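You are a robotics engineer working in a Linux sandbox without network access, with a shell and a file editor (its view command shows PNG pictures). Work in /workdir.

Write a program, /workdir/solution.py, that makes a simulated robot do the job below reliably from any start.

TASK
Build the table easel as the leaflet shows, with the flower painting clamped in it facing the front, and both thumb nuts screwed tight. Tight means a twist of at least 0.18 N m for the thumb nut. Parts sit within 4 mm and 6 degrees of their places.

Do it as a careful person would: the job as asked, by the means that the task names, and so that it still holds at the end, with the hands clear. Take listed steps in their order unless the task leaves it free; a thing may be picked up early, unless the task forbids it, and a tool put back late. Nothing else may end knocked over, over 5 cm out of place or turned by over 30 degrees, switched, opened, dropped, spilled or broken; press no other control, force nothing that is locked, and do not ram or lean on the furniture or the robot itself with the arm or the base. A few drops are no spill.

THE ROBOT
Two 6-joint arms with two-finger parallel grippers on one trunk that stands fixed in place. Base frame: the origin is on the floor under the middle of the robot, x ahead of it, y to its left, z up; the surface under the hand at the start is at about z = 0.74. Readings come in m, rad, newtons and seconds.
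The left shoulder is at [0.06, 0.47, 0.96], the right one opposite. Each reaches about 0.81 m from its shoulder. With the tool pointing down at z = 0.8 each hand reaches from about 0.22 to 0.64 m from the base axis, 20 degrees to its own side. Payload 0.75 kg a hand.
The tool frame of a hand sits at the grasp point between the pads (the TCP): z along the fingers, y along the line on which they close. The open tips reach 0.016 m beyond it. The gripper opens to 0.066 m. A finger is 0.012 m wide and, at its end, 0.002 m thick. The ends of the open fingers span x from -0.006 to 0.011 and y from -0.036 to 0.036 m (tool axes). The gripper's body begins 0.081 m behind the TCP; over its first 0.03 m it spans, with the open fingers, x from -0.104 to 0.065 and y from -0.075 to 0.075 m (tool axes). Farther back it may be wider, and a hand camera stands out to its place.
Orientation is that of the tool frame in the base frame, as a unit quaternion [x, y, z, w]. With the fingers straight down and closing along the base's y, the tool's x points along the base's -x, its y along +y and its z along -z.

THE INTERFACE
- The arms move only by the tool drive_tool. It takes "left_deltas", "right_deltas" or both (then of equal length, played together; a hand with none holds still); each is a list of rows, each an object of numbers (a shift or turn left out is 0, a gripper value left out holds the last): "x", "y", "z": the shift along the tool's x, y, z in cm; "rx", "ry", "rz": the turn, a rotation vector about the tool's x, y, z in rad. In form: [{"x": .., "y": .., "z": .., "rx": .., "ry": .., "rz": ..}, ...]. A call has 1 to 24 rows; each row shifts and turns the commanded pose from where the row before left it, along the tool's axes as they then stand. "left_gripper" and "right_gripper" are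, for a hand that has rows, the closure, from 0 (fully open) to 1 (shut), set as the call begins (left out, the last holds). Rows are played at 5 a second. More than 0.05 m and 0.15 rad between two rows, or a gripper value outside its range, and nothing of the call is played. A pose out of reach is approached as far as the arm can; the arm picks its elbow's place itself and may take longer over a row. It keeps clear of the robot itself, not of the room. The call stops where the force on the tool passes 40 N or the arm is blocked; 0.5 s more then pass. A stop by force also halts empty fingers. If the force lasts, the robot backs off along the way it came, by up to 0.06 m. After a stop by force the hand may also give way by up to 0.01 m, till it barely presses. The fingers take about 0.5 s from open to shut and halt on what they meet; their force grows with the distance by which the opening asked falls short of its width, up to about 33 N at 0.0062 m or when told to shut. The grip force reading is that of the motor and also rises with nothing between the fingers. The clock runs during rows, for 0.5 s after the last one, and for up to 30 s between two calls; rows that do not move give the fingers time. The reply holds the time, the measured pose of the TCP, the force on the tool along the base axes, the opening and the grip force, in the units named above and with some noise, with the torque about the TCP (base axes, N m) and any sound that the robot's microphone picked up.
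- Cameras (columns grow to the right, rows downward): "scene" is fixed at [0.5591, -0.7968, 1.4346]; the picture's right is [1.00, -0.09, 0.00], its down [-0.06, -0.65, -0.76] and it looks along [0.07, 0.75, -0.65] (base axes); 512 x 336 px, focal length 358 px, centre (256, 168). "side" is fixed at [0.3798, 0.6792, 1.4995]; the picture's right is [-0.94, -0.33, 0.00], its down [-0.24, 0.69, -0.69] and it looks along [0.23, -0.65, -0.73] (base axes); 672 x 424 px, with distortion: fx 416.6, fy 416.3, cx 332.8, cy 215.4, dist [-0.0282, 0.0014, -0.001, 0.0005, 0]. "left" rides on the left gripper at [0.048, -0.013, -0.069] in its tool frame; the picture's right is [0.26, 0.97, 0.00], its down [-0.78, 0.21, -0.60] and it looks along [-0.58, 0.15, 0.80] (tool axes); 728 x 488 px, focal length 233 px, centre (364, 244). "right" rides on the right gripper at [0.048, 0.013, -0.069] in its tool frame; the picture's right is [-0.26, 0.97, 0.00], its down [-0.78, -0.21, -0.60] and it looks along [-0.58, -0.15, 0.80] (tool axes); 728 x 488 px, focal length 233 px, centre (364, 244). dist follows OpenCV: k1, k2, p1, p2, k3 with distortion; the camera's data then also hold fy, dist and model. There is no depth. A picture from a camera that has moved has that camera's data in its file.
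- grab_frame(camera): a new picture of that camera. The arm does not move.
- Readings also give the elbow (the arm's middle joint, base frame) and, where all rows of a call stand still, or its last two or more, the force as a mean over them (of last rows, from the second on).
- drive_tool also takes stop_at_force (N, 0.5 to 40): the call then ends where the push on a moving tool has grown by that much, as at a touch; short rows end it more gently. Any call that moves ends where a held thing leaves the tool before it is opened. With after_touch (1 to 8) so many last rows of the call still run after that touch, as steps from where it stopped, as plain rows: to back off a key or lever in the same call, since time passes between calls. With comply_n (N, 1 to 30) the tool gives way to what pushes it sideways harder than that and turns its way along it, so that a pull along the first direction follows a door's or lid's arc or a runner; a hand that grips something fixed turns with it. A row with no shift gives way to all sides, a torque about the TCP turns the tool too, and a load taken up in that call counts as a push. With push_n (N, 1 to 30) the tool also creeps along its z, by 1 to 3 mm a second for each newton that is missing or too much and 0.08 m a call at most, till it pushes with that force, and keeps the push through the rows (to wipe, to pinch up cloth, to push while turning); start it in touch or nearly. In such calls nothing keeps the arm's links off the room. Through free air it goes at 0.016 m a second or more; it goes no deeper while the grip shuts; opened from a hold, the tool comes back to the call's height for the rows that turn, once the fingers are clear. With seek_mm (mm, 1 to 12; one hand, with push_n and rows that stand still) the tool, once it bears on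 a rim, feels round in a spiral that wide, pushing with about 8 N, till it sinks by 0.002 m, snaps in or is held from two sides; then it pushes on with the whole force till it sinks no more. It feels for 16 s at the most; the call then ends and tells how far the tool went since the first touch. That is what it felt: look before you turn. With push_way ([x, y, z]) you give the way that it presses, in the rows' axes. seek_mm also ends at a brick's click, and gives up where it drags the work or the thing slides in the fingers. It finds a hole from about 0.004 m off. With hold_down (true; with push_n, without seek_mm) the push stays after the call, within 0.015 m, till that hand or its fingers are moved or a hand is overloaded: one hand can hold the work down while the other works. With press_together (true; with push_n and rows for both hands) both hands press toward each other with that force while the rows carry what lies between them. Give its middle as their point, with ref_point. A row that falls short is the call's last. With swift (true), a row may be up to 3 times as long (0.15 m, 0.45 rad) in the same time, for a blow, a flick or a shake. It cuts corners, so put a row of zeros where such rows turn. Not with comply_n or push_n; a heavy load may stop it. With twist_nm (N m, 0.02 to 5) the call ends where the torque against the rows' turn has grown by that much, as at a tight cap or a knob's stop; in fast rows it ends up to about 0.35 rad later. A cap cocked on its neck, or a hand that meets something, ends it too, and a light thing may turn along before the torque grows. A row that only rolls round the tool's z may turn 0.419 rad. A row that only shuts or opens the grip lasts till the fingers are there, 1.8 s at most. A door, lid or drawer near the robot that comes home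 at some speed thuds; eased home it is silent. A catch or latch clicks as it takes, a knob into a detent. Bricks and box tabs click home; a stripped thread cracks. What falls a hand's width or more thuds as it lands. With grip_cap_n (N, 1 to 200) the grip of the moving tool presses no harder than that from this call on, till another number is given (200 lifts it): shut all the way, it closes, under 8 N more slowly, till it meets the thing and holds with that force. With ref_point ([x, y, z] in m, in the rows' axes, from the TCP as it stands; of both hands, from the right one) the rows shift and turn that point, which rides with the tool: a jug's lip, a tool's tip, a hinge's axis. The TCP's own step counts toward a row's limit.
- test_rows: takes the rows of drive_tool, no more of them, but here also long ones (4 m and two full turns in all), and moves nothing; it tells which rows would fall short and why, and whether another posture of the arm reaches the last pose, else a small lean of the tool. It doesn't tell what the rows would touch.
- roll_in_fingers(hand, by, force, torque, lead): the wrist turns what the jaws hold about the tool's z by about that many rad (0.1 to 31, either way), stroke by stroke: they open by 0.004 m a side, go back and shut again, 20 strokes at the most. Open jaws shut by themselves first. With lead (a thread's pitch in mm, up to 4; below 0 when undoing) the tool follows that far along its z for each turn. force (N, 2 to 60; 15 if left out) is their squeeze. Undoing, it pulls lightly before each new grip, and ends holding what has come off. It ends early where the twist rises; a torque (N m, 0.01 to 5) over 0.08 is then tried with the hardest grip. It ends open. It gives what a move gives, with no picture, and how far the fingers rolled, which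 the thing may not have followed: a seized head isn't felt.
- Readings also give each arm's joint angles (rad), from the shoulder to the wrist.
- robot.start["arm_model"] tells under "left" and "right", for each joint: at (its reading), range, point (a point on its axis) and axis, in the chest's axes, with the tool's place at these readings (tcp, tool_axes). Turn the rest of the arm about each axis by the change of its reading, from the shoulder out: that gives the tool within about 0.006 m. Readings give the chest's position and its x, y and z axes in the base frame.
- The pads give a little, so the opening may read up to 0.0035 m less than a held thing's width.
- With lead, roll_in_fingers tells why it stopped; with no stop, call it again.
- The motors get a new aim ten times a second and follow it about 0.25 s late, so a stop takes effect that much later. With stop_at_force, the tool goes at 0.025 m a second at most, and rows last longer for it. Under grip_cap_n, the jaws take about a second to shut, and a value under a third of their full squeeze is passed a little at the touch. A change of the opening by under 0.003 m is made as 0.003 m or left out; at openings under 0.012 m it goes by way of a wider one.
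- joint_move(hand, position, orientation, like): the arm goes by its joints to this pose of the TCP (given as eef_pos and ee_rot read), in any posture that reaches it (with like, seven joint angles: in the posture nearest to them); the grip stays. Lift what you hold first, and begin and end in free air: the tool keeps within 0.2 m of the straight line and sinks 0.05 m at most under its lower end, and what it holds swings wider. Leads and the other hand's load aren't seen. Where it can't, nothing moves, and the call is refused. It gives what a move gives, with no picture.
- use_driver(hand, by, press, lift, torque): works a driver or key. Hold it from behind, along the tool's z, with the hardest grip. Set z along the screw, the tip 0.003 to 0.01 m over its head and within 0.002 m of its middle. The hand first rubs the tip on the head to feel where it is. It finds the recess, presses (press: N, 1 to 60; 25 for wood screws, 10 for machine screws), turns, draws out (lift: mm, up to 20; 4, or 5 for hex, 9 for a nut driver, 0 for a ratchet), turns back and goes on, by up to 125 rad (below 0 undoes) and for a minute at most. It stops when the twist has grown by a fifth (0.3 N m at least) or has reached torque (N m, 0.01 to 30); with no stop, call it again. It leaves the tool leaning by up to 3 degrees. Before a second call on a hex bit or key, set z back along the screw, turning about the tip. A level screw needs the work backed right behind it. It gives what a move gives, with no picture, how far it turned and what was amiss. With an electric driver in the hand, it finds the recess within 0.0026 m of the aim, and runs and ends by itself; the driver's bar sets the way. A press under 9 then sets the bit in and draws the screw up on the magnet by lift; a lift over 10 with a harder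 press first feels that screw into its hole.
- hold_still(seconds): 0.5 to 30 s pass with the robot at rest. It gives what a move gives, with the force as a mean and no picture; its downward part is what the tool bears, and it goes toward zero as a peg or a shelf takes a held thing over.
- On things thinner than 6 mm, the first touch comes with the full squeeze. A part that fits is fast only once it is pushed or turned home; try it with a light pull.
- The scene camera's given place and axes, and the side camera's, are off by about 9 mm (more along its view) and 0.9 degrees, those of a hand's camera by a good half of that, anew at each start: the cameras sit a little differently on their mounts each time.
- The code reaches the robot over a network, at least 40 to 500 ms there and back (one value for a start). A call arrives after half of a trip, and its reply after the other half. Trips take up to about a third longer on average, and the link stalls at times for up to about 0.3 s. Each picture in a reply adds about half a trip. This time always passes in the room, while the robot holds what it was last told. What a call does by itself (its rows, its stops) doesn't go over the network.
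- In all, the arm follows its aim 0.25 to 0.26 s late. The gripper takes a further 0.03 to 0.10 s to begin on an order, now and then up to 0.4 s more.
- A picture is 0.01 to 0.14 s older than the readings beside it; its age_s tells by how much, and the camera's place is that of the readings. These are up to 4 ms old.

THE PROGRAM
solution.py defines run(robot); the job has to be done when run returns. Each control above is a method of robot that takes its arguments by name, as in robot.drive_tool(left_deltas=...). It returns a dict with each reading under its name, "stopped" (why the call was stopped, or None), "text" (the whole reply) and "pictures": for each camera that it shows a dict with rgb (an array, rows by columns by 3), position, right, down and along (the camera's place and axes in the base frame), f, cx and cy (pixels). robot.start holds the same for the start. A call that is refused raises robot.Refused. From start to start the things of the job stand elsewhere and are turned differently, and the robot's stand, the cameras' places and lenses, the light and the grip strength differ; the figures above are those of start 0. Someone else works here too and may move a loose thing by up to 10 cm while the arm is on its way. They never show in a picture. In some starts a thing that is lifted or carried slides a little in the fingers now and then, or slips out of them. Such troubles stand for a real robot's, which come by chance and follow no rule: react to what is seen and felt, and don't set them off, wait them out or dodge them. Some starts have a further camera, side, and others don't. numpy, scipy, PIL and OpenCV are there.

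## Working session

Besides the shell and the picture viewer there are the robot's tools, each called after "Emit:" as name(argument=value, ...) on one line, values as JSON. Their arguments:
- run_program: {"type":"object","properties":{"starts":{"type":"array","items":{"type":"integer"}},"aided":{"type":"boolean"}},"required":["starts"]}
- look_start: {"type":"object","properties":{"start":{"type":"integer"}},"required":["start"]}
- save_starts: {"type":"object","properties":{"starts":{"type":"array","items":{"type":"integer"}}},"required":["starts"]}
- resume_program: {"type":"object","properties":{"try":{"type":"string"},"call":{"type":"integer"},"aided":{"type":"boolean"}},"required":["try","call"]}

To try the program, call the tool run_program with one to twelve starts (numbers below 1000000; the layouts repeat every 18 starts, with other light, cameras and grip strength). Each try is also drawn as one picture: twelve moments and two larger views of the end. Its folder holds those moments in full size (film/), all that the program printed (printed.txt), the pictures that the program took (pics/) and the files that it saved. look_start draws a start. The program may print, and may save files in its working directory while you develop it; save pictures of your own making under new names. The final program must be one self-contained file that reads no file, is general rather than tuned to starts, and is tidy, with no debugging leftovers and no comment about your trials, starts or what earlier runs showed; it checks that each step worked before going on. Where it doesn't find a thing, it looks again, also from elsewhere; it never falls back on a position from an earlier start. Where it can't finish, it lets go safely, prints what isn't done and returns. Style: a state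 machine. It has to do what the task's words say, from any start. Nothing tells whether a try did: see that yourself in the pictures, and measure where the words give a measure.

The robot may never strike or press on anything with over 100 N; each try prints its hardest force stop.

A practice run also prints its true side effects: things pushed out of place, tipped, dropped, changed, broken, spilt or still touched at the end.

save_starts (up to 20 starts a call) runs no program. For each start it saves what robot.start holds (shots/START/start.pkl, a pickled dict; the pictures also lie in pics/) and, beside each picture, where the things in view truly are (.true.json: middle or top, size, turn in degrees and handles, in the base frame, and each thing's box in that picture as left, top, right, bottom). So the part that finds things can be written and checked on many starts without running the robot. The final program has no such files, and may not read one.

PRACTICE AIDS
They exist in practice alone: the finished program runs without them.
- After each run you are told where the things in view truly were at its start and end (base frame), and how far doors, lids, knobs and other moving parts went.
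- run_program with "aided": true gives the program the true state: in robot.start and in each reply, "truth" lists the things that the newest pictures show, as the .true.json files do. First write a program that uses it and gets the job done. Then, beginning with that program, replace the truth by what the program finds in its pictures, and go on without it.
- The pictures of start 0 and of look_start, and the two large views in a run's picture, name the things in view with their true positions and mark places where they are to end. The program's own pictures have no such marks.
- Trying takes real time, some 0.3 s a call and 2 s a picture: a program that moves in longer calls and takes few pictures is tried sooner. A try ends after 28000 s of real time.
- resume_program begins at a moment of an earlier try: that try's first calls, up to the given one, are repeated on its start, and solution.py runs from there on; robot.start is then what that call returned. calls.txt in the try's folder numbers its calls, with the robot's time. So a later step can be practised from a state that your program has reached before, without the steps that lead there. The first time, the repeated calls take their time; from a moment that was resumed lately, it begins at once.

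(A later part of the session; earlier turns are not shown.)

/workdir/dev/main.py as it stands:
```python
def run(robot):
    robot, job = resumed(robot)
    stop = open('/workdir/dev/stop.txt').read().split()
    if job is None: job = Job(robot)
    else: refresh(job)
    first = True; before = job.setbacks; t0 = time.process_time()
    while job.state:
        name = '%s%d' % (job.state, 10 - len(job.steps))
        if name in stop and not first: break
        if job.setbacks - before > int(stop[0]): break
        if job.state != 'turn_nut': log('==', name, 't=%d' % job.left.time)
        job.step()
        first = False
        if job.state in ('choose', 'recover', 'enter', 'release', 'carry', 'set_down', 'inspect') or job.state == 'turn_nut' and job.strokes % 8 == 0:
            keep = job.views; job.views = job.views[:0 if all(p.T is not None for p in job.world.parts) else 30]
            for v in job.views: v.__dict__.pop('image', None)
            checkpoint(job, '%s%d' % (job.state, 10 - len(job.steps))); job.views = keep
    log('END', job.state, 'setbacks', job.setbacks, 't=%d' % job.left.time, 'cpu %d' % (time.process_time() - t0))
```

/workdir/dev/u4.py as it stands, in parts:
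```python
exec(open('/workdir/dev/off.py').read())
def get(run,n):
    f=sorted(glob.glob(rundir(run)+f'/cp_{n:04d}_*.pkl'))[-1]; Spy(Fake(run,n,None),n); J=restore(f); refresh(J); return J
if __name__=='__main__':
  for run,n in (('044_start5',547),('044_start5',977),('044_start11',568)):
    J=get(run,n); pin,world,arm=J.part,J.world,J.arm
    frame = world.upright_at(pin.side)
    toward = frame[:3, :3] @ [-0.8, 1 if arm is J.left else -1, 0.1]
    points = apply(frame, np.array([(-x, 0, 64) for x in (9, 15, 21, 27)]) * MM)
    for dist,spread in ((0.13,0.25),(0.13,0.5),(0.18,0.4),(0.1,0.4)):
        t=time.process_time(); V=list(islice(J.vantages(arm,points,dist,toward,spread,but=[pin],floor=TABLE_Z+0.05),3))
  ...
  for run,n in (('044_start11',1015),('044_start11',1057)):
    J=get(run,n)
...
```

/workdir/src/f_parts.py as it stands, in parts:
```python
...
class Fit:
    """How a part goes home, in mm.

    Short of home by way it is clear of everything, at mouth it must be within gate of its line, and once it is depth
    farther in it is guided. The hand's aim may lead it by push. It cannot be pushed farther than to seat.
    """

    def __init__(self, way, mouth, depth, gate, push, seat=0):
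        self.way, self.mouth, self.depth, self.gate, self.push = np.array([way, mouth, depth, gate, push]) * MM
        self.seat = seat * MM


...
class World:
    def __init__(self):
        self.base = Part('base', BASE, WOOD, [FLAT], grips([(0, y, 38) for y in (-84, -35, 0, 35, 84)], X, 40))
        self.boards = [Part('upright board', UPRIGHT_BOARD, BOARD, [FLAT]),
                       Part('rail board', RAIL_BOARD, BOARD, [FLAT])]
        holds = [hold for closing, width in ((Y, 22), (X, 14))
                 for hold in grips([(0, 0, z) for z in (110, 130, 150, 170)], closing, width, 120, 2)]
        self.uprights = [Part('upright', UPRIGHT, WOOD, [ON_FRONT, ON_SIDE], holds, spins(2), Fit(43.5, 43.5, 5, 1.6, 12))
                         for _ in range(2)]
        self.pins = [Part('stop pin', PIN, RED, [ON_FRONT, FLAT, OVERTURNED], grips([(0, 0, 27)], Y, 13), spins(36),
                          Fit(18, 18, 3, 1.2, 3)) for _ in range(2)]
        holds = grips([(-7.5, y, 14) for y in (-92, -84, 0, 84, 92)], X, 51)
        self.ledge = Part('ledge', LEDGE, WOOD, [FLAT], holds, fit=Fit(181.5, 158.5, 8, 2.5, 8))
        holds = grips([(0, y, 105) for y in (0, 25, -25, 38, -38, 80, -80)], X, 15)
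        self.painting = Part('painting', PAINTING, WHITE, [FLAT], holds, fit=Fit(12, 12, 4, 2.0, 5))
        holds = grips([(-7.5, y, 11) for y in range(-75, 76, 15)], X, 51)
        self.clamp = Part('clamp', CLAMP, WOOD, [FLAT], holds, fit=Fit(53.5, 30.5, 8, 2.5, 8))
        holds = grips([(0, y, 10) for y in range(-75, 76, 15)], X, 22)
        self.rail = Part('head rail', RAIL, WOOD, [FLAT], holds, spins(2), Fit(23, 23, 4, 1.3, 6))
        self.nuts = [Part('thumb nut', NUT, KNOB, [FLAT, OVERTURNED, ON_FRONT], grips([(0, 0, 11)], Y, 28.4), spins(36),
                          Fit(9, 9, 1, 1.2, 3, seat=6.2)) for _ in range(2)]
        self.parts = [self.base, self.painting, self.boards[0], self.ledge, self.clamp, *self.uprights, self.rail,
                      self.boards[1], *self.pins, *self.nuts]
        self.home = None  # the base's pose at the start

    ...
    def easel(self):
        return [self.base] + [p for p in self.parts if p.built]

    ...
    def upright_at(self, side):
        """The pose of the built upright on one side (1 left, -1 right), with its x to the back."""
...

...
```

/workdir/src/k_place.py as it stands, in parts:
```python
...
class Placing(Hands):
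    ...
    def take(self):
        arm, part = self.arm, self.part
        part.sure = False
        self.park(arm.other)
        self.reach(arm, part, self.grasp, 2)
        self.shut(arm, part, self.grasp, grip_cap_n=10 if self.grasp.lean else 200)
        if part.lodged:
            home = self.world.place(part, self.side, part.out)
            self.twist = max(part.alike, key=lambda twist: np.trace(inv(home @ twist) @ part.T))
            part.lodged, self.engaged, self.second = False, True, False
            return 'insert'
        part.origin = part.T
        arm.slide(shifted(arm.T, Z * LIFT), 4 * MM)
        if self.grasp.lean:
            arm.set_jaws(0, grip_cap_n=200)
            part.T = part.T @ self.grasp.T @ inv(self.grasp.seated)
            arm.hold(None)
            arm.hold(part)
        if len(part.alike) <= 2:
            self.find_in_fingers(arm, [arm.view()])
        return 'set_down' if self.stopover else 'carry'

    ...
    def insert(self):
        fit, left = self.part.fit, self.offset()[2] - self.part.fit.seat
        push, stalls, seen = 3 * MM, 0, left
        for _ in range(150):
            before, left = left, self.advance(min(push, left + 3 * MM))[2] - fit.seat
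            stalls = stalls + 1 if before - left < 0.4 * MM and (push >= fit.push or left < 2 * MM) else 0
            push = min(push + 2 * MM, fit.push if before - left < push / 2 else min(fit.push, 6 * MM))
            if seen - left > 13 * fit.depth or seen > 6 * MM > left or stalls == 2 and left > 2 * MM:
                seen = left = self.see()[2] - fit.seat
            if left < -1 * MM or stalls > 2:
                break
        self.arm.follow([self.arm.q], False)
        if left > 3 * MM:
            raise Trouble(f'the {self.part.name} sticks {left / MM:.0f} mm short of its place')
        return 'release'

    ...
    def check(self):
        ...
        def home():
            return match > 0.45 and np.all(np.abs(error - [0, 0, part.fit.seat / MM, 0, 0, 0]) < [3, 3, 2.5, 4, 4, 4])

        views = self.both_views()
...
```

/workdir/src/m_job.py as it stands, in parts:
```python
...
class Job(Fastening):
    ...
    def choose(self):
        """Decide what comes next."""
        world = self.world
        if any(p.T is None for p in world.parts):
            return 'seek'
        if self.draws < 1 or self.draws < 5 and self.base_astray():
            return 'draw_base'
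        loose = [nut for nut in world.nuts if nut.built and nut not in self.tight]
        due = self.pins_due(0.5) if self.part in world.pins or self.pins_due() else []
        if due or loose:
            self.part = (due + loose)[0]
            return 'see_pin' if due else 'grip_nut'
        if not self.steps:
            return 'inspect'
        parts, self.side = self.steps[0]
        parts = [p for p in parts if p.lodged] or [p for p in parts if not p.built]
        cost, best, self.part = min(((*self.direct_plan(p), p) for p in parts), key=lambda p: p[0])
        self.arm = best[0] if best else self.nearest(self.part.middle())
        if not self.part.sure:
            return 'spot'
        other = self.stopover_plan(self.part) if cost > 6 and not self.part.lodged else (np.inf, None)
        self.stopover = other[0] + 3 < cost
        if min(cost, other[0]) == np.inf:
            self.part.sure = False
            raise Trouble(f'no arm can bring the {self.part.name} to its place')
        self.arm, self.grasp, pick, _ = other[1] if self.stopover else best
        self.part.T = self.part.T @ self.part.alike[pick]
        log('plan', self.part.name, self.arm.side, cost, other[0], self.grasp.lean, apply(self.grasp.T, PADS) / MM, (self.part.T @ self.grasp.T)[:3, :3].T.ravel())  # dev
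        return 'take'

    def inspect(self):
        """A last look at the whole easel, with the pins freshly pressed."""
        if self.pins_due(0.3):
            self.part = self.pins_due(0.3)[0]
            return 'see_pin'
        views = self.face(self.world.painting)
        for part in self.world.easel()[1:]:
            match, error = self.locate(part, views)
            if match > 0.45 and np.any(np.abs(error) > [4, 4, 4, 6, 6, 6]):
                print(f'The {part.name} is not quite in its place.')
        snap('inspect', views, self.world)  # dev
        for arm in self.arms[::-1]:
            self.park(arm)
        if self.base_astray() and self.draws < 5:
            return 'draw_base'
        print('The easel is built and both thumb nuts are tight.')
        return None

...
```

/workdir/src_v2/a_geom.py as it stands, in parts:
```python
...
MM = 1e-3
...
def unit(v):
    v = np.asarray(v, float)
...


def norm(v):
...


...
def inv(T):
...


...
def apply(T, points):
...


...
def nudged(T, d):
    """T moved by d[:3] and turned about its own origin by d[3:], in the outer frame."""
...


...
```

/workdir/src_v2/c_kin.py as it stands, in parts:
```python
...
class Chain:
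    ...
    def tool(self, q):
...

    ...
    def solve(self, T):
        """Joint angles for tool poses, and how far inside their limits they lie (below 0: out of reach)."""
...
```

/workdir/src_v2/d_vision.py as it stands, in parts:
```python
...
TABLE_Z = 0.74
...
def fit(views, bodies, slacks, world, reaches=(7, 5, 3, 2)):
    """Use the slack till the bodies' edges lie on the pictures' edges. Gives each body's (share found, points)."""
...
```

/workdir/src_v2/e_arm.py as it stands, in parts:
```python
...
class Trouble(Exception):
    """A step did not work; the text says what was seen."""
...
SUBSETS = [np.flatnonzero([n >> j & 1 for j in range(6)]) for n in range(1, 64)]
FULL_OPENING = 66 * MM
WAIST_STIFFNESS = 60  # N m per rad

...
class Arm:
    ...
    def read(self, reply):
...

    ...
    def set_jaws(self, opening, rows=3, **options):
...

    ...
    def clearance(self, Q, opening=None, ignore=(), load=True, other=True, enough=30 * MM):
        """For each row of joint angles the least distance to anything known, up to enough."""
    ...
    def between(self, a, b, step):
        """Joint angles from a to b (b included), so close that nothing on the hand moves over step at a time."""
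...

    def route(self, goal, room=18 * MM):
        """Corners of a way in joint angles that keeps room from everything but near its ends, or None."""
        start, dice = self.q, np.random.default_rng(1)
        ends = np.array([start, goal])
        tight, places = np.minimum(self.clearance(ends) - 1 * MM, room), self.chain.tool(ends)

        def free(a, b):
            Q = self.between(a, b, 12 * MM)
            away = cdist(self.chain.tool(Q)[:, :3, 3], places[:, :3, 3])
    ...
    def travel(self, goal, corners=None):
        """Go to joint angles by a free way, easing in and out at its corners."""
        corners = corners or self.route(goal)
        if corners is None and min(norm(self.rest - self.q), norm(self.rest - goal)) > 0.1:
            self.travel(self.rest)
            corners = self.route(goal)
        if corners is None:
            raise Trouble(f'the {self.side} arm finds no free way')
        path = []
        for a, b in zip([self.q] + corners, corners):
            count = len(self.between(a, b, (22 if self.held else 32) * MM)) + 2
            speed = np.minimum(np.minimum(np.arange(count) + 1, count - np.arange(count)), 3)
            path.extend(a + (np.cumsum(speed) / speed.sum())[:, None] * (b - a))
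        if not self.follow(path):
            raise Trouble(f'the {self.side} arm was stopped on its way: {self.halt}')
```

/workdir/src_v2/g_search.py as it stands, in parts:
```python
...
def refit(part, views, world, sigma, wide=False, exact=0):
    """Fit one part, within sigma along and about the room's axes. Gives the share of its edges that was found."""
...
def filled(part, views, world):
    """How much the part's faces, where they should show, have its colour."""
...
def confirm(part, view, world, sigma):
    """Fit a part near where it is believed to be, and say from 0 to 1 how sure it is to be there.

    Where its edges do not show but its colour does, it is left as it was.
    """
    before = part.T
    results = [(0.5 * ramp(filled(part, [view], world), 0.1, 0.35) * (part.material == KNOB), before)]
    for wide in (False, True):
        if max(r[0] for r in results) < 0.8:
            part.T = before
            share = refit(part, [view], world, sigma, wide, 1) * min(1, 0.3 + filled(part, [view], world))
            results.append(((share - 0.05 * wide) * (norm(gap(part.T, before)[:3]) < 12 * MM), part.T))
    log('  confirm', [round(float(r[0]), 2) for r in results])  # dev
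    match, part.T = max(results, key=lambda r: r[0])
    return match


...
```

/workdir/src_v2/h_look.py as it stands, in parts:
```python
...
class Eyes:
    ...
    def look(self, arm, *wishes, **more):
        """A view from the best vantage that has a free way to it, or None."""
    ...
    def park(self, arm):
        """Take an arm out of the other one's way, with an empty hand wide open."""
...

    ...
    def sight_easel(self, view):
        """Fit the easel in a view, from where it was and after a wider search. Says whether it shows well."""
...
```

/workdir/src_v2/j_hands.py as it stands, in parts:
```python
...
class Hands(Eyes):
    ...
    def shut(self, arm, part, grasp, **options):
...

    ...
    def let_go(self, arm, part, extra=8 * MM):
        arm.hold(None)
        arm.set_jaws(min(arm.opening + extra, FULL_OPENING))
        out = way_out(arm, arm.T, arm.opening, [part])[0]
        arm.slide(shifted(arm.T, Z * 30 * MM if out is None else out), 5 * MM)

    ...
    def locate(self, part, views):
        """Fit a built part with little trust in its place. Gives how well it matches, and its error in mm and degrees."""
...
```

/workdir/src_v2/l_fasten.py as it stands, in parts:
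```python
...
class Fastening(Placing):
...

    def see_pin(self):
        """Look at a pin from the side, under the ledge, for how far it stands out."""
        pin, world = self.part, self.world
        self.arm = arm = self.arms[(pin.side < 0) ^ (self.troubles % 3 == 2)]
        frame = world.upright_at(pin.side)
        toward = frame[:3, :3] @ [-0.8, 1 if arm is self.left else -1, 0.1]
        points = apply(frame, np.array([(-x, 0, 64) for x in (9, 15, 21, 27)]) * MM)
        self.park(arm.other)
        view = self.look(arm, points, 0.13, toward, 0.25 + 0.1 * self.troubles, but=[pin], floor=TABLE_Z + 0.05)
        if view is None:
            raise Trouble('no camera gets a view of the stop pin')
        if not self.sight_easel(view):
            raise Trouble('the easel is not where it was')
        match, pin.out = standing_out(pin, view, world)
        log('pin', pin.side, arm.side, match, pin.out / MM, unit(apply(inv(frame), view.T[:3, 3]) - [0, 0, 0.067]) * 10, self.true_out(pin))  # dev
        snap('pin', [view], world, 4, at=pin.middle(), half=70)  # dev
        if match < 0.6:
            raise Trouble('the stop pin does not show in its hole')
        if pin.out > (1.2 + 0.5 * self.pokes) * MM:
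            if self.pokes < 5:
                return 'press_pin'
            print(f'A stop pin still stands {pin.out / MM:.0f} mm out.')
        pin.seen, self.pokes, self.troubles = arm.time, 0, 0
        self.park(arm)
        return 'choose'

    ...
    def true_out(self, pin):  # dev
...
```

```bash
cd /workdir && python - <<'EOF'
p='src/e_arm.py'; s=open(p).read()
a=s.index("    def route(self, goal")
b=s.index("        path = []\n        for a, b in zip([self.q] + corners")
s=s[:a]+'''    def detour(self, q, target, attempt, dice):
        """Joint angles to try from q: at first up and back with the hand's bearing kept, later freer and freer."""
        if attempt > 12 and dice.random() < 0.5:
            high = np.r_[target[0], -0.3, 1.4, target[3:]] + dice.normal(size=6) * [0.3, 0.2, 0.2, 0.6, 0.4, 0.6]
            return np.clip(q + (high - q) * dice.random(6) ** 0.5 * (dice.random(6) < 0.6), self.chain.low, self.chain.high)
        T = self.chain.tool(q)
        inward = unit((self.chain.shoulder - T[:3, 3]) * [1, 1, 0])
        weights = dice.random(3) ** 2 if attempt > 3 else np.array([1, 0.3 * (attempt // 2), 0.3])
        shift = (0.04 + 0.14 * dice.random()) * unit(weights @ [Z, -T[:3, 2], inward])
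        new, margin = self.chain.solve(nudged(T, np.r_[shift, dice.normal(size=3) * min(0.004 * attempt, 0.4)]))
        return new if margin > 0 else q

    def route(self, goal, room=18 * MM, attempts=160):
        """Corners of a way in joint angles that keeps room from everything but near its ends, or None."""
        start, dice = self.q, np.random.default_rng(attempts)
        ends = np.array([start, goal])
        tight, places = np.minimum(self.clearance(ends) - 1 * MM, room), self.chain.tool(ends)

        def fair(Q):
            away = cdist(self.chain.tool(Q)[:, :3, 3], places[:, :3, 3])
            return self.clearance(Q, enough=room) >= np.minimum((tight + 0.15 * away).min(1), room) - 1e-6

        def free(a, b):
            return fair(self.between(a, b, 12 * MM)).all()

        if free(start, goal):
            return [goal]
        trees = [[[start]], [[goal]]]
        for attempt in range(attempts):
            mine, theirs = trees[attempt % 2], trees[1 - attempt % 2]
            way = mine[0 if attempt < 12 else int(len(mine) * dice.random() ** 0.7)]
            Q = self.between(way[-1], self.detour(way[-1], theirs[0][0], attempt, dice), 12 * MM)
            Q = Q[np.cumprod(fair(Q)) > 0]
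            if len(Q) > 2:
                mine.append(way + [Q[-1]])
                for rest in sorted(theirs, key=lambda w: norm(w[-1] - Q[-1]))[:3]:
                    if free(Q[-1], rest[-1]):
                        corners = (mine[-1] + rest[::-1])[::1 if attempt % 2 == 0 else -1]
                        for k in range(len(corners) - 2, 0, -1):
                            if free(corners[k - 1], corners[k + 1]):
                                del corners[k]
                        return corners[1:]
        return None

    def travel(self, goal, corners=None):
        """Go to joint angles by a free way, easing in and out at its corners."""
        corners = corners or self.route(goal) or self.route(goal, 12 * MM, 500) or self.route(goal, 7 * MM, 1000)
        if corners is None:
            raise Trouble(f'the {self.side} arm finds no free way')
'''+s[b:]
open(p,'w').write(s)
EOF
python dev/u5.py; cat >> dev/u5.py <<'EOF'
J=get('044_start11',1057); a=J.left; t=time.process_time(); print(np.degrees(a.route(a.rest)).round(),time.process_time()-t)
EOF
python dev/u5.py | tail -5
```

```text
poke 48 fail 0 time mean 0.22 max 0.8 len 131
view 128 fail 0 time mean 0.07 max 0.3 len 108
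poke 48 fail 0 time mean 0.21 max 0.8 len 131
view 128 fail 0 time mean 0.07 max 0.3 len 108
[[ -59.   34.  111.  150.   53. -103.]
 [ -59.   11.  111.  150.   53. -103.]
 [ -14.   -5.  100.    0.   85.   44.]] 0.42309291299999785
```

```bash
cd /workdir; grep -B7 -A12 "no longer where" runs/044_start11/log.txt | cut -c1-150 | sed 's/  */ /g' | grep -v "^--" | head -48; grep -B6 -A8 "no longer where" runs/044_start6/log.txt | cut -c1-150 | sed 's/  */ /g'
```

```text
[721] == choose7 t=1613
[721] plan head rail left 2.61 inf 0 [ 0. -60. 10.] [ 0. 0.5 -0.9 1. 0. 0. 0. -0.9 -0.5]
[721] == take7 t=1613
[725] confirm [0.0, 0.75, 0.7]
[725] reach head rail 0.75 [-0.8 1.1 -1.3] [-0.1 1.8 -1.2 -0.1 -0. 0.2]
[728] confirm [0.0, 0.28, 0.25]
[728] reach head rail 0.28 [-0. -0.1 0.2] [-0.5 -0.5 -0.2 -0.1 0.3 -0.6]
[728] TROUBLE the head rail is no longer where it was
[729] == recover7 t=1632
[731] == choose7 t=1639
[731] == spot7 t=1639
[736] spot head rail 1.04 [ 1.4 -1.7 1.9] 0.28
[737] == choose7 t=1653
[737] plan head rail left 2.44 inf 0 [ 0. 75. 10.] [ 0. 0.5 -0.9 1. 0. 0. 0. -0.9 -0.5]
[737] == take7 t=1653
[741] confirm [0.0, 0.86]
[741] reach head rail 0.86 [-1.5 1. -2.3] [-1.7 1.6 -1.5 0.1 -0.1 0.4]
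[744] confirm [0.0, 0.24, 0.22]
[744] reach head rail 0.24 [-0.1 -0.2 0.4] [-0.1 -0.3 1.4 -0.2 0.1 -0. ]
[744] TROUBLE the head rail is no longer where it was
[745] == recover7 t=1668
[747] == choose7 t=1674
[747] == spot7 t=1674
[751] spot head rail 1.03 [ 1.8 -0.3 1.2] 0.18
[752] == choose7 t=1684
[752] plan head rail left 3.0 inf 0 [ 0. -75. 10.] [-0. 0.6 -0.8 1. 0. 0. 0. -0.8 -0.6]
[752] == take7 t=1684
[756] confirm [0.0, 0.9]
[756] reach head rail 0.9 [-1.7 1. -1.1] [-2.2 0.4 -0.8 -0.1 0. 0.1]
[758] confirm [0.0, 0.81]
[758] reach head rail 0.81 [-0.1 0.1 -0.3] [ 0.8 0.5 -0.5 0. 0.1 -0. ]
[760] at grasp [ 0.2 -0.1 0.6 0.3 0.3 -0.4]
[414] plan ledge left 1.43 inf 0 [-7.5 84. 14. ] [-0.1 -0.5 -0.9 -1. 0.2 -0. 0.1 0.9 -0.5]
[414] == take4 t=817
[418] confirm [0.0, 0.61, 0.59]
[418] reach ledge 0.61 [0.7 0.8 0.2] [ 0.5 0.8 -2. -0.1 0.2 -0.1]
[420] confirm [0.0, 0.29, 0.22]
[420] reach ledge 0.29 [-0.2 -0.2 -0.1] [ 0.3 -0.8 1.3 -0. 0. -0. ]
[420] TROUBLE the ledge is no longer where it was
[421] == recover4 t=831
[423] == choose4 t=837
[423] == spot4 t=837
[428] spot ledge 1.02 [-0.8 -0.8 -0.7] 0.33
[429] == choose4 t=851
[429] plan ledge left 1.59 inf 0 [-7.5 84. 14. ] [-0.1 -0.6 -0.8 -1. 0.2 0. 0.1 0.8 -0.6]
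[429] == take4 t=851
[433] confirm [0.0, 0.68, 0.64]
```

```bash
cd /workdir && python - <<'EOF'
import cv2,numpy as np
fs=['runs/044_start11/0728_reach.jpg','runs/044_start11/0744_reach.jpg','runs/044_start6/0420_reach.jpg']
cv2.imwrite('v/a.png',cv2.resize(np.hstack([cv2.imread(f) for f in fs]),None,fx=0.75,fy=0.75,interpolation=cv2.INTER_AREA))
EOF
```

```text
(no output)
```

View /workdir/v/a.png

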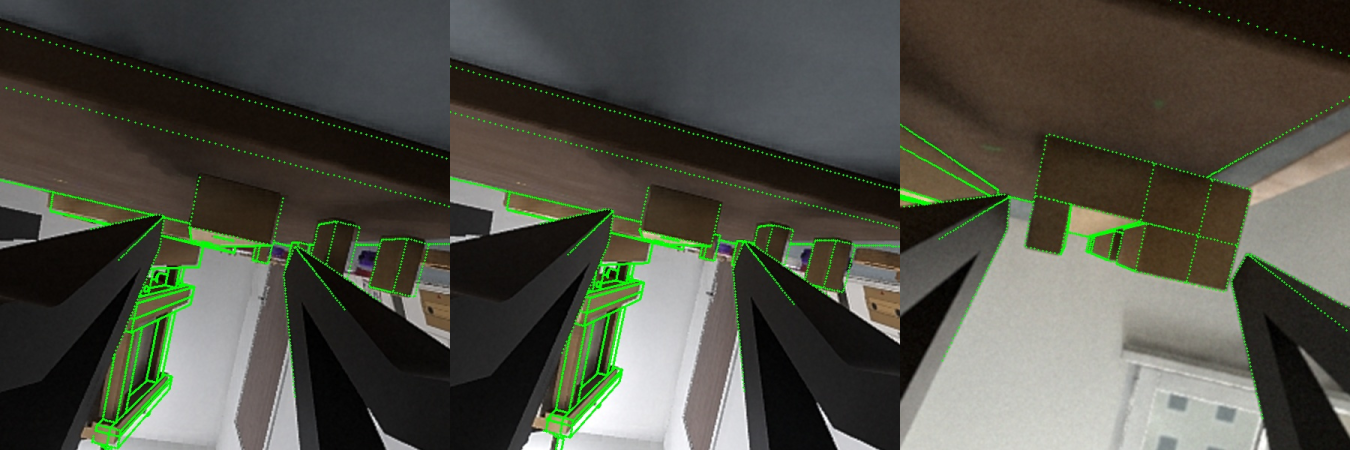

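```bash
cd /workdir && python - <<'EOF'
p='src/g_search.py'; s=open(p).read()
s=s.replace("share = refit(part, [view], world, sigma, wide, 1) * min(1, 0.3 + filled(part, [view], world))","share = refit(part, [view], world, sigma, wide, 1) * min(1, 0.6 + filled(part, [view], world))")
open(p,'w').write(s)
p='src/l_fasten.py'; s=open(p).read()
a=s.index("    def see_pin(self):")
b=s.index("        if not self.sight_easel(view):")
s=s[:a]+'''    def side_view(self, pin):
        """A view of a pin from the front and one side, under the ledge."""
        frame = self.world.upright_at(pin.side)
        points = apply(frame, np.array([(-x, 0, 64) for x in (9, 15, 21, 27)]) * MM)
        own, other = self.arms[::pin.side * (-1) ** self.troubles]
        for self.arm, distance in ((own, 0.13), (own, 0.17), (other, 0.15), (own, 0.23), (other, 0.23)):
            toward = frame[:3, :3] @ [-0.8, 1 if self.arm is self.left else -1, 0.1]
            self.park(self.arm.other)
            view = self.look(self.arm, points, distance, toward, 2 * distance + 0.05 * self.troubles, but=[pin],
                             floor=TABLE_Z + 0.05)
            if view:
                return view
        raise Trouble('no camera gets a view of the stop pin')

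    def see_pin(self):
        """See how far a pin stands out."""
        pin, world, view = self.part, self.world, self.side_view(self.part)
        arm = self.arm
'''+s[b:]
s=s.replace("unit(apply(inv(frame), view.T[:3, 3]) - [0, 0, 0.067]) * 10, self.true_out(pin))","(apply(inv(world.upright_at(pin.side)), view.T[:3, 3]) - [0, 0, 0.067]) * 100, self.true_out(pin))")
open(p,'w').write(s)
EOF
sed -n '/== enter3/,/== choose4/p' runs/044_start18/log.txt | cut -c1-150 | sed 's/  */ /g' | grep -v "confirm\|reach" | head -75
```

```text
[357] == enter3 t=860
[358] in 22.2 [-1.1 -0.4 23.2 0.2 0.2 0.2] [-1.3 -1.7 2.5]
[359] in 21.2 [-0.3 0.8 21.9 -0. 0.1 0.2] [-2.2 -2.9 1.1]
[360] in 19.9 [-0.8 -1.1 19.4 0.1 0.1 0.3] [-1.7 -2.7 2.1]
[362] in 23.6 [ 0.2 -0.4 23.6 -0.2 -0. -0.2] [-1.9 -2.8 2.3]
[363] in 21.6 [ 0.1 -0.1 20.7 -0.1 0. -0.2] [-3.6 -2.1 2.9]
[364] in 18.7 [-0.1 -0.3 18.3 -0.1 0. -0.2] [-2.9 -2.5 1.7]
[365] in 16.3 [-0. 0.7 15.8 0. 0.1 -0.1] [-2.4 -1.4 2.6]
[366] in 13.8 [-0.2 0.6 14.1 0.2 -0.1 0.1] [-2.8 -2.2 2.8]
[368] see [-0.1 0.2 14. 0.3 -0.6 0.1] ba79/256 up85/111 up76/336 st80/60 st41/67 11.6
[368] == insert3 t=875
[369] in 11.0 [-0.2 0.3 11. 0.2 -0. 0.2] [-1. 0.1 -3. ]
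[370] in 8.0 [0.1 0.4 7.9 0.2 0.1 0.1] [-2.9 -2.5 1.5]
[371] in 4.9 [0.2 0.5 6. 0.1 0. 0.2] [-5.6 -4.3 3.1]
[372] in 3.0 [ 0. 0.6 4.1 -0.2 -0.1 -0.1] [-4.8 -3.2 3.5]
[374] see [ 0.2 0.3 6.8 -1.1 -0.9 -0.7] ba79/241 up84/110 up74/326 st82/60 st36/62 11.6
[375] in 3.8 [-0.1 0.2 4.8 0.2 -0.2 0. ] [-1.6 0.7 -1.9]
[377] see [-0. 0.4 6.2 -0.2 -0. -0.1] ba78/245 up84/110 up74/323 st79/60 st37/64 11.6
[378] in 3.2 [ 0.3 0.4 4.4 -0.1 -0.2 -0.1] [-6. -3.9 3.8]
[380] see [ 0.1 0.7 5.5 -0.4 -0.5 -0.4] ba74/236 up80/108 up71/327 st85/60 st31/64 11.6
[381] in 2.5 [ 0.2 0.5 3.6 -0.1 -0.2 0.3] [-1. -0.6 -2.5]
[382] in 0.6 [-0. 0.3 1.6 0.2 -0.2 0.1] [-5.1 -5.5 3.6]
[383] in -1.4 [ 0.2 0.2 0.1 0.1 -0.1 0.2] [-6.6 -4.4 3.9]
[384] in -2.9 [ 0.1 -0.1 -2.5 -0.2 -0. 0.1] [-5.9 -4.9 3.1]
[385] == release3 t=897
[387] == check3 t=902
[389] locate stop pin -1 0.56 70 [ 0.3 0.2 3.4 -1.1 -0.5 0.1]
[401] locate stop pin -1 0.78 69 [ 0.8 0.1 3.4 -0.4 -2.1 -0.1]
[404] TROUBLE the stop pin is not in its place
[404] == recover3 t=962
[407] sight [0.88]
[407] easel [565.4 9.2 740. -0. 0.1 26.6] [-0.2 -0.6 0.3 -0.2 0.3 -0.2]
[408] == choose3 t=970
[408] == see_pin3 t=970
[413] sight [0.83]
[413] pin 1 left 0.95 0.0 [-7.2 6.9 0.9] ([0.5], ([0.564, 0.001], -64.0))
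[415] == choose3 t=1001
[415] plan stop pin right 1.33 inf 0 [ 0. 0. 27.] [-0. -0.2 -1. -0.4 0.9 -0.2 0.9 0.4 -0.1]
[415] == take3 t=1001
[423] at grasp [ 0. 0. -0.8 0.2 0.1 -0.2]
[424] shut 11.6 33.1
[424] == insert3 t=1025
[425] in -1.1 [ 0.6 0.4 -1.3 0.3 -0.1 0.1] [ 2. 3.8 -2. ]
[426] == release3 t=1027
[428] == check3 t=1032
[429] locate stop pin -1 0.74 39 [ 0.4 -0.5 -1.1 0.3 -0.1 -0.1]
[432] == choose4 t=1045
```

```bash
cd /workdir && python - <<'EOF'
p='src/k_place.py'; s=open(p).read()
s=s.replace('''        push, stalls, seen = 3 * MM, 0, left
''','''        push, stalls, seen = 3 * MM, 0, left
        if self.part in self.world.pins:
            self.arm.set_jaws(0, grip_cap_n=6)  # a pin that is held hard binds in its hole
''')
s=s.replace('''        if left > 3 * MM:
            raise Trouble(f'the {self.part.name} sticks''','''        if left > fit.near + 0.5 * MM:
            raise Trouble(f'the {self.part.name} sticks''')
s=s.replace('''            return match > 0.45 and np.all(np.abs(error - [0, 0, part.fit.seat / MM, 0, 0, 0]) < [3, 3, 2.5, 4, 4, 4])
''','''            limits = [3, 3, part.fit.near / MM, 4, 4, 4]
            return match > 0.45 and np.all(np.abs(error - [0, 0, part.fit.seat / MM, 0, 0, 0]) < limits)
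''')
s=s.replace('''        self.shut(arm, part, self.grasp, grip_cap_n=10 if self.grasp.lean else 200)''','''        self.shut(arm, part, self.grasp, grip_cap_n=10 if self.grasp.lean else NO_CAP)''')
s=s.replace("arm.set_jaws(0, grip_cap_n=200)","arm.set_jaws(0, grip_cap_n=NO_CAP)")
open(p,'w').write(s)
p='src/f_parts.py'; s=open(p).read()
s=s.replace('''It cannot be pushed farther than to seat.
    """

    def __init__(self, way, mouth, depth, gate, push, seat=0):
        self.way, self.mouth, self.depth, self.gate, self.push = np.array([way, mouth, depth, gate, push]) * MM
        self.seat = seat * MM
''','''It cannot be pushed farther than to seat,
    and may be let go once it is near that.
    """

    def __init__(self, way, mouth, depth, gate, push, seat=0, near=2.5):
        self.way, self.mouth, self.depth, self.gate, self.push = np.array([way, mouth, depth, gate, push]) * MM
        self.seat, self.near = seat * MM, near * MM
''')
s=s.replace("Fit(18, 18, 3, 1.2, 3)) for","Fit(18, 18, 3, 1.2, 3, near=8)) for")
open(p,'w').write(s)
p='src/j_hands.py'; s=open(p).read()
s=s.replace("arm.set_jaws(min(arm.opening + extra, FULL_OPENING))","arm.set_jaws(min(arm.opening + extra, FULL_OPENING), grip_cap_n=NO_CAP)")
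open(p,'w').write(s)
p='src/e_arm.py'; s=open(p).read()
s=s.replace("FULL_OPENING = 66 * MM\n","FULL_OPENING, NO_CAP = 66 * MM, 200\n")
open(p,'w').write(s)
p='src/m_job.py'; s=open(p).read()
s=s.replace("        for part in self.world.easel()[1:]:\n            match, error = self.locate(part, views)","        for part in [p for p in self.world.easel()[1:] if p not in self.world.pins]:\n            match, error = self.locate(part, views)")
open(p,'w').write(s)
EOF
dev/build.sh dev/main.py; export OMP_NUM_THREADS=1 OPENBLAS_NUM_THREADS=1; (python dev/s17.py 0 0 2 16 13 14 9 11 > /tmp/a0.txt 2>&1 & python dev/s17.py 0 1 3 4 5 6 7 8 10 12 15 17 > /tmp/a40.txt 2>&1; wait); cat /tmp/a0.txt /tmp/a40.txt
```

```text
2568 solution.py
0 [559.   7.] 22.0 room22 ght:r0.2 ght:r0.4 pin:r1.2 pin:r1.1 dge:l1.5 ing:l11.5L/10.0(2.3) amp:l1.5 ail:l3.2 nut:r1.5 nut:r1.3 r11 l13 p2.1r p2.8r 13s
2 [554.  45.] 22.0 room7 ght:r0.5 ght:r0.4 pin:r1.6 pin:r1.2 dge:l1.6 ing:l10.5L/10.4(2.3) amp:l1.6 ail:l5.3 nut:r5.6 nut:r1.3 l17 r7 p3.1r p4.0l 13s
16 [559. -39.] 22.0 room40 ght:r0.2 ght:r0.4 pin:r1.0 pin:r16.6/20.2(2.0) dge:l1.5 ing:l7.2L/6.6(2.6) amp:l2.4 ail:l5.0 nut:r1.3 nut:r1.2 r13 l13 p2.0r p2.1r 24s
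13 [559.  49.] 22.0 room8 ght:r0.9 ght:r0.4 pin:r1.8 pin:r13.6/14.4(2.2) dge:l1.6 ing:l10.4L/10.1(2.3) amp:l1.6 ail:l2.6 nut:r10.3/0.9(0.0) nut:r1.6 r7 l17 p4.0l p3.1r 37s
14 [559.   7.] 22.0 room25 ght:r0.4 ght:r0.5 pin:r2.3 pin:r12.0/14.4(2.2) dge:l15.7L/1.4(1.4) ing:l9.2L/8.7(2.3) amp:l1.5 ail:l3.0 nut:r1.5 nut:r1.3 r11 l13 p2.1r p2.8r 29s
9 [559.  33.] 22.0 room19 ght:r0.3 ght:r0.5 pin:r1.8 pin:r1.9 dge:l1.6 ing:l8.2L/6.9(2.3) amp:l1.8 ail:l3.7 nut:r3.1 nut:r1.4 r9 l15 p3.6r p2.0r 9s
11 [524. -55.] 16.0 room7 ght:r0.2 ght:r0.2 pin:r1.0 pin:r1.4 dge:l1.6 ing:l2.6 amp:l2.2 ail:l4.4 nut:r0.9 nut:r1.1 r17 l13 p2.3r p2.7r 15s
1 [559.   7.] 22.0 room34 ght:r0.2 ght:r0.5 pin:r1.2 pin:r1.0 dge:l1.5 ing:l7.1L/5.6(2.3) amp:l1.5 ail:l2.8 nut:r1.5 nut:r1.3 r11 l13 p2.1r p2.8r 13s
3 [559.   7.] 22.0 room28 ght:r0.2 ght:r0.3 pin:r1.6 pin:r2.0 dge:l1.5 ing:l7.6L/6.1(2.3) amp:l1.5 ail:l2.8 nut:r1.5 nut:r1.3 r11 l13 p2.1r p2.8r 12s
4 [519.  45.] 22.0 room8 ght:r0.2 ght:r0.2 pin:r1.7 pin:r2.0 dge:l1.6 ing:l1.4 amp:l1.5 ail:l2.8 nut:r0.9 nut:r1.3 r11 l17 p3.0r p3.7r 13s
5 [519.  75.] 22.0 room22 ght:r1.4 ght:r0.2 pin:r1.8 pin:r1.0 dge:l1.6 ing:l0.7 amp:l1.7 ail:l1.1 nut:r6.6/0.7(0.0) nut:r1.4 r9 l17 p3.8l p2.1r 25s
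6 [559.  33.] 22.0 room17 ght:r0.3 ght:r0.3 pin:r1.5 pin:r2.8 dge:l1.6 ing:l8.7L/8.1(2.3) amp:l1.8 ail:l4.4 nut:r3.1 nut:r1.2 r9 l15 p2.7r p3.6r 13s
7 [494.  49.] 22.0 room6 ght:r0.2 ght:r0.2 pin:r1.5 pin:r2.0 dge:l1.6 ing:l0.5 amp:l1.4 ail:l2.4 nut:r1.4 nut:r1.2 r13 l17 p2.2r p3.7r 13s
8 [494.  33.] 22.0 room11 ght:r0.2 ght:r0.2 pin:r1.5 pin:r1.2 dge:l2.4 ing:l1.0 amp:l1.4 ail:l2.6 nut:r1.3 nut:r1.2 r13 l17 p2.7r p4.0r 14s
10 [494.   7.] 22.0 room11 ght:r0.2 ght:r0.2 pin:r1.5 pin:r1.0 dge:l2.9 ing:l1.3 amp:l1.5 ail:l3.0 nut:r1.2 nut:r1.1 r15 l17 p3.4r p2.1r 13s
12 [519.  75.] 22.0 room10 ght:r1.4 ght:r0.2 pin:l1.7 pin:r1.2 dge:l1.5 ing:l1.5 amp:l0.9 ail:l1.4 nut:r6.8/1.0(0.0) nut:r1.4 r9 l17 p3.8l p2.8r 25s
15 [519. -39.] 22.0 room8 ght:r0.2 ght:r0.2 pin:r1.0 pin:r1.1 dge:-inf/1.5(1.5) ing:l3.0 amp:l2.0 ail:l4.1 nut:r1.2 nut:r1.1 r13 r15 p2.6r p2.1r 17s
17 [519.  37.] 22.0 room8 ght:r0.2 ght:r0.2 pin:r1.3 pin:r2.7 dge:l1.6 ing:l2.4 amp:l1.5 ail:l2.9 nut:r1.5 nut:r1.2 r11 l17 p3.1r p3.3r 11s
```

```bash
cd /workdir && sed -i 's/other = self.stopover_plan(self.part) if cost > 6 and/other = self.stopover_plan(self.part) if cost > 4.5 and/' src/m_job.py && dev/build.sh dev/main.py
```

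```text
2568 solution.py
```

Emit:
run_program(starts=[18,13,16,14,15], aided=true)

```text
start 18: the program ran to its end; ended at 3399 s after 1378 calls; force stops 0; side effects: none; picture: runs/045_start18/film.png
truly, at the start (base frame, m): easel upright middle [0.557, -0.282, 0.763], turned -180.0 degrees; stop pin middle [0.454, -0.152, 0.765], turned 72.0 degrees; easel upright middle [0.621, -0.281, 0.763], turned -180.0 degrees; stop pin middle [0.51, -0.133, 0.757], turned 164.0 degrees; easel ledge middle [0.478, 0.291, 0.761], turned -93.0 degrees; flower painting middle [0.674, 0.28, 0.808], turned -93.0 degrees; canvas clamp middle [0.559, 0.286, 0.757], turned -93.0 degrees; head rail middle [0.625, 0.283, 0.755], turned -93.0 degrees; thumb nut middle [0.487, -0.307, 0.756], turned 90.0 degrees; thumb nut middle [0.507, -0.417, 0.756], turned 84.0 degrees; easel base middle [0.594, -0.005, 0.765], turned -90.0 degrees; rail board middle [0.57, 0.286, 0.754], turned -93.0 degrees; upright board middle [0.549, -0.281, 0.754], turned -90.0 degrees
truly, at the end (base frame, m): easel upright middle [0.549, 0.066, 0.876], turned -69.0 degrees; stop pin middle [0.586, -0.048, 0.815], turned 106.0 degrees; easel upright middle [0.592, -0.046, 0.876], turned -69.0 degrees; stop pin middle [0.543, 0.064, 0.815], turned -70.0 degrees; easel ledge middle [0.564, 0.007, 0.834], turned -69.0 degrees; flower painting middle [0.553, 0.003, 0.894], turned -69.0 degrees; canvas clamp middle [0.562, 0.007, 0.958], turned -69.0 degrees; head rail middle [0.569, 0.009, 0.987], turned -69.0 degrees; thumb nut middle [0.59, -0.046, 1.002], turned -14.0 degrees; thumb nut middle [0.547, 0.065, 1.002], turned 69.0 degrees; upright board middle [0.549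, -0.281, 0.754], turned -90.0 degrees; rail board middle [0.57, 0.286, 0.754], turned -93.0 degrees
insert: the clamp sticks 5 mm short of its place
The easel is built and both thumb nuts are tight.

start 13: the program ran to its end; ended at 3588 s after 1694 calls; force stops 0; side effects: none; picture: runs/045_start13/film.png
truly, at the start (base frame, m): easel upright middle [0.551, -0.219, 0.763], turned 178.0 degrees; stop pin middle [0.444, -0.34, 0.765], turned 129.0 degrees; easel upright middle [0.615, -0.222, 0.763], turned 178.0 degrees; stop pin middle [0.507, -0.426, 0.746], turned 1.0 degrees; easel ledge middle [0.474, 0.314, 0.761], turned -98.0 degrees; flower painting middle [0.668, 0.287, 0.808], turned -98.0 degrees; canvas clamp middle [0.555, 0.303, 0.757], turned -98.0 degrees; head rail middle [0.623, 0.342, 0.755], turned 87.0 degrees; thumb nut middle [0.495, -0.229, 0.756], turned 105.0 degrees; thumb nut middle [0.481, -0.284, 0.756], turned -33.0 degrees; upright board middle [0.543, -0.219, 0.754], turned -92.0 degrees; easel base middle [0.594, 0.045, 0.765], turned -90.0 degrees; rail board middle [0.565, 0.302, 0.754], turned -98.0 degrees
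truly, at the end (base frame, m): easel upright middle [0.551, 0.111, 0.876], turned -71.0 degrees; stop pin middle [0.546, 0.109, 0.815], turned -86.0 degrees; easel upright middle [0.59, -0.002, 0.876], turned -72.0 degrees; stop pin middle [0.583, -0.005, 0.815], turned 108.0 degrees; easel ledge middle [0.564, 0.052, 0.834], turned -71.0 degrees; flower painting middle [0.554, 0.047, 0.895], turned -72.0 degrees; canvas clamp middle [0.563, 0.052, 0.958], turned -71.0 degrees; head rail middle [0.569, 0.054, 0.987], turned 109.0 degrees; thumb nut middle [0.589, -0.003, 1.002], turned 21.0 degrees; thumb nut middle [0.55, 0.11, 1.002], turned -81.0 degrees; rail board middle [0.568, 0.301, 0.754], turned -96.0 degrees; upright board middle [0.543, -0.219, 0.754], turned -92.0 degrees
The easel is built and both thumb nuts are tight.

start 16: the program ran to its end; ended at 2640 s after 1364 calls; force stops 0; side effects: none; picture: runs/045_start16/film.png
truly, at the start (base frame, m): easel upright middle [0.554, -0.351, 0.763], turned -177.0 degrees; stop pin middle [0.515, -0.235, 0.755], turned -90.0 degrees; easel upright middle [0.618, -0.347, 0.763], turned -177.0 degrees; stop pin middle [0.446, -0.409, 0.757], turned 127.0 degrees; easel ledge middle [0.46, 0.316, 0.761], turned -72.0 degrees; flower painting middle [0.675, 0.248, 0.808], turned -87.0 degrees; canvas clamp middle [0.56, 0.241, 0.757], turned -87.0 degrees; head rail middle [0.626, 0.245, 0.755], turned -87.0 degrees; thumb nut middle [0.482, -0.352, 0.756], turned 73.0 degrees; thumb nut middle [0.508, -0.473, 0.756], turned -125.0 degrees; upright board middle [0.546, -0.351, 0.754], turned -87.0 degrees; easel base middle [0.594, -0.055, 0.765], turned -90.0 degrees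; rail board middle [0.57, 0.242, 0.754], turned -87.0 degrees
truly, at the end (base frame, m): easel upright middle [0.539, 0.018, 0.876], turned -65.0 degrees; stop pin middle [0.583, -0.093, 0.815], turned -83.0 degrees; easel upright middle [0.588, -0.091, 0.876], turned -66.0 degrees; stop pin middle [0.533, 0.015, 0.815], turned 115.0 degrees; easel ledge middle [0.557, -0.04, 0.834], turned -66.0 degrees; flower painting middle [0.547, -0.044, 0.894], turned -66.0 degrees; canvas clamp middle [0.556, -0.04, 0.958], turned -66.0 degrees; head rail middle [0.562, -0.037, 0.987], turned -66.0 degrees; thumb nut middle [0.587, -0.091, 1.002], turned -16.0 degrees; thumb nut middle [0.537, 0.017, 1.002], turned 160.0 degrees; upright board middle [0.546, -0.351, 0.754], turned -87.0 degrees; rail board middle [0.568, 0.242, 0.754], turned -85.0 degrees
insert: the ledge sticks 30 mm short of its place
recover: the ledge does not come back out
The easel is built and both thumb nuts are tight.

start 14: the program ran to its end; ended at 3037 s after 1364 calls; force stops 0; side effects: none; picture: runs/045_start14/film.png
truly, at the start (base frame, m): easel upright middle [0.553, -0.296, 0.763], turned -177.0 degrees; stop pin middle [0.521, -0.293, 0.754], turned 43.0 degrees; easel upright middle [0.617, -0.293, 0.763], turned -177.0 degrees; stop pin middle [0.448, -0.244, 0.765], turned 172.0 degrees; easel ledge middle [0.487, 0.232, 0.761], turned 82.0 degrees; flower painting middle [0.687, 0.278, 0.808], turned -87.0 degrees; canvas clamp middle [0.572, 0.273, 0.757], turned -87.0 degrees; head rail middle [0.638, 0.276, 0.755], turned -87.0 degrees; thumb nut middle [0.489, -0.343, 0.756], turned -130.0 degrees; thumb nut middle [0.488, -0.392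, 0.756], turned 93.0 degrees; upright board middle [0.545, -0.296, 0.754], turned -87.0 degrees; easel base middle [0.594, -0.005, 0.765], turned -90.0 degrees
truly, at the end (base frame, m): easel upright middle [0.547, 0.071, 0.875], turned -66.0 degrees; stop pin middle [0.589, -0.041, 0.815], turned -67.0 degrees; easel upright middle [0.595, -0.039, 0.875], turned -67.0 degrees; stop pin middle [0.541, 0.068, 0.815], turned -57.0 degrees; easel ledge middle [0.564, 0.013, 0.834], turned -66.0 degrees; flower painting middle [0.555, 0.009, 0.895], turned -66.0 degrees; canvas clamp middle [0.564, 0.013, 0.958], turned -66.0 degrees; head rail middle [0.571, 0.016, 0.987], turned -66.0 degrees; thumb nut middle [0.594, -0.039, 1.002], turned -157.0 degrees; thumb nut middle [0.546, 0.071, 1.002], turned -15.0 degrees; upright board middle [0.546, -0.296, 0.754], turned -87.0 degrees; rail board middle [0.582, 0.273, 0.754], turned -87.0 degrees
take: the ledge has left the fingers
insert: the ledge sticks 141 mm short of its place
recover: the ledge does not come back out
take: the head rail is no longer where it was
see_pin: the stop pin does not show in its hole
The easel is built and both thumb nuts are tight.

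start 15: the program ran to its end; ended at 2713 s after 1316 calls; force stops 0; side effects: none; picture: runs/045_start15/film.png
truly, at the start (base frame, m): easel upright middle [0.493, -0.327, 0.763], turned 177.0 degrees; stop pin middle [0.391, -0.244, 0.765], turned -105.0 degrees; easel upright middle [0.557, -0.33, 0.763], turned 177.0 degrees; stop pin middle [0.604, -0.399, 0.757], turned -4.0 degrees; easel ledge middle [0.433, 0.174, 0.761], turned 95.0 degrees; flower painting middle [0.625, 0.207, 0.808], turned -89.0 degrees; canvas clamp middle [0.51, 0.204, 0.757], turned -89.0 degrees; head rail middle [0.588, 0.231, 0.755], turned 94.0 degrees; thumb nut middle [0.422, -0.347, 0.756], turned 87.0 degrees; thumb nut middle [0.434, -0.416, 0.756], turned -33.0 degrees; upright board middle [0.485, -0.326, 0.754], turned -93.0 degrees; easel base middle [0.544, -0.055, 0.765], turned -90.0 degrees; rail board middle [0.521, 0.204, 0.754], turned -89.0 degrees; violet bottle cap middle [0.681, -0.184, 0.746], turned -21.0 degrees; peg picture board middle [0.744, -0.515, 0.754], turned -90.0 degrees; short frame bar middle [0.759, -0.242, 0.747], turned -1.0 degrees
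truly, at the end (base frame, m): easel upright middle [0.511, 0.027, 0.875], turned -69.0 degrees; stop pin middle [0.547, -0.087, 0.815], turned -72.0 degrees; easel upright middle [0.553, -0.085, 0.875], turned -70.0 degrees; stop pin middle [0.505, 0.025, 0.815], turned 108.0 degrees; easel ledge middle [0.525, -0.031, 0.834], turned -70.0 degrees; flower painting middle [0.516, -0.036, 0.895], turned -70.0 degrees; canvas clamp middle [0.525, -0.031, 0.958], turned -70.0 degrees; head rail middle [0.532, -0.029, 0.987], turned 111.0 degrees; thumb nut middle [0.511, 0.027, 1.002], turned 16.0 degrees; thumb nut middle [0.552, -0.085, 1.002], turned 156.0 degrees; upright board middle [0.485, -0.326, 0.754], turned -93.0 degrees; rail board middle [0.521, 0.204, 0.754], turned -88.0 degrees
The easel is built and both thumb nuts are tight.
```

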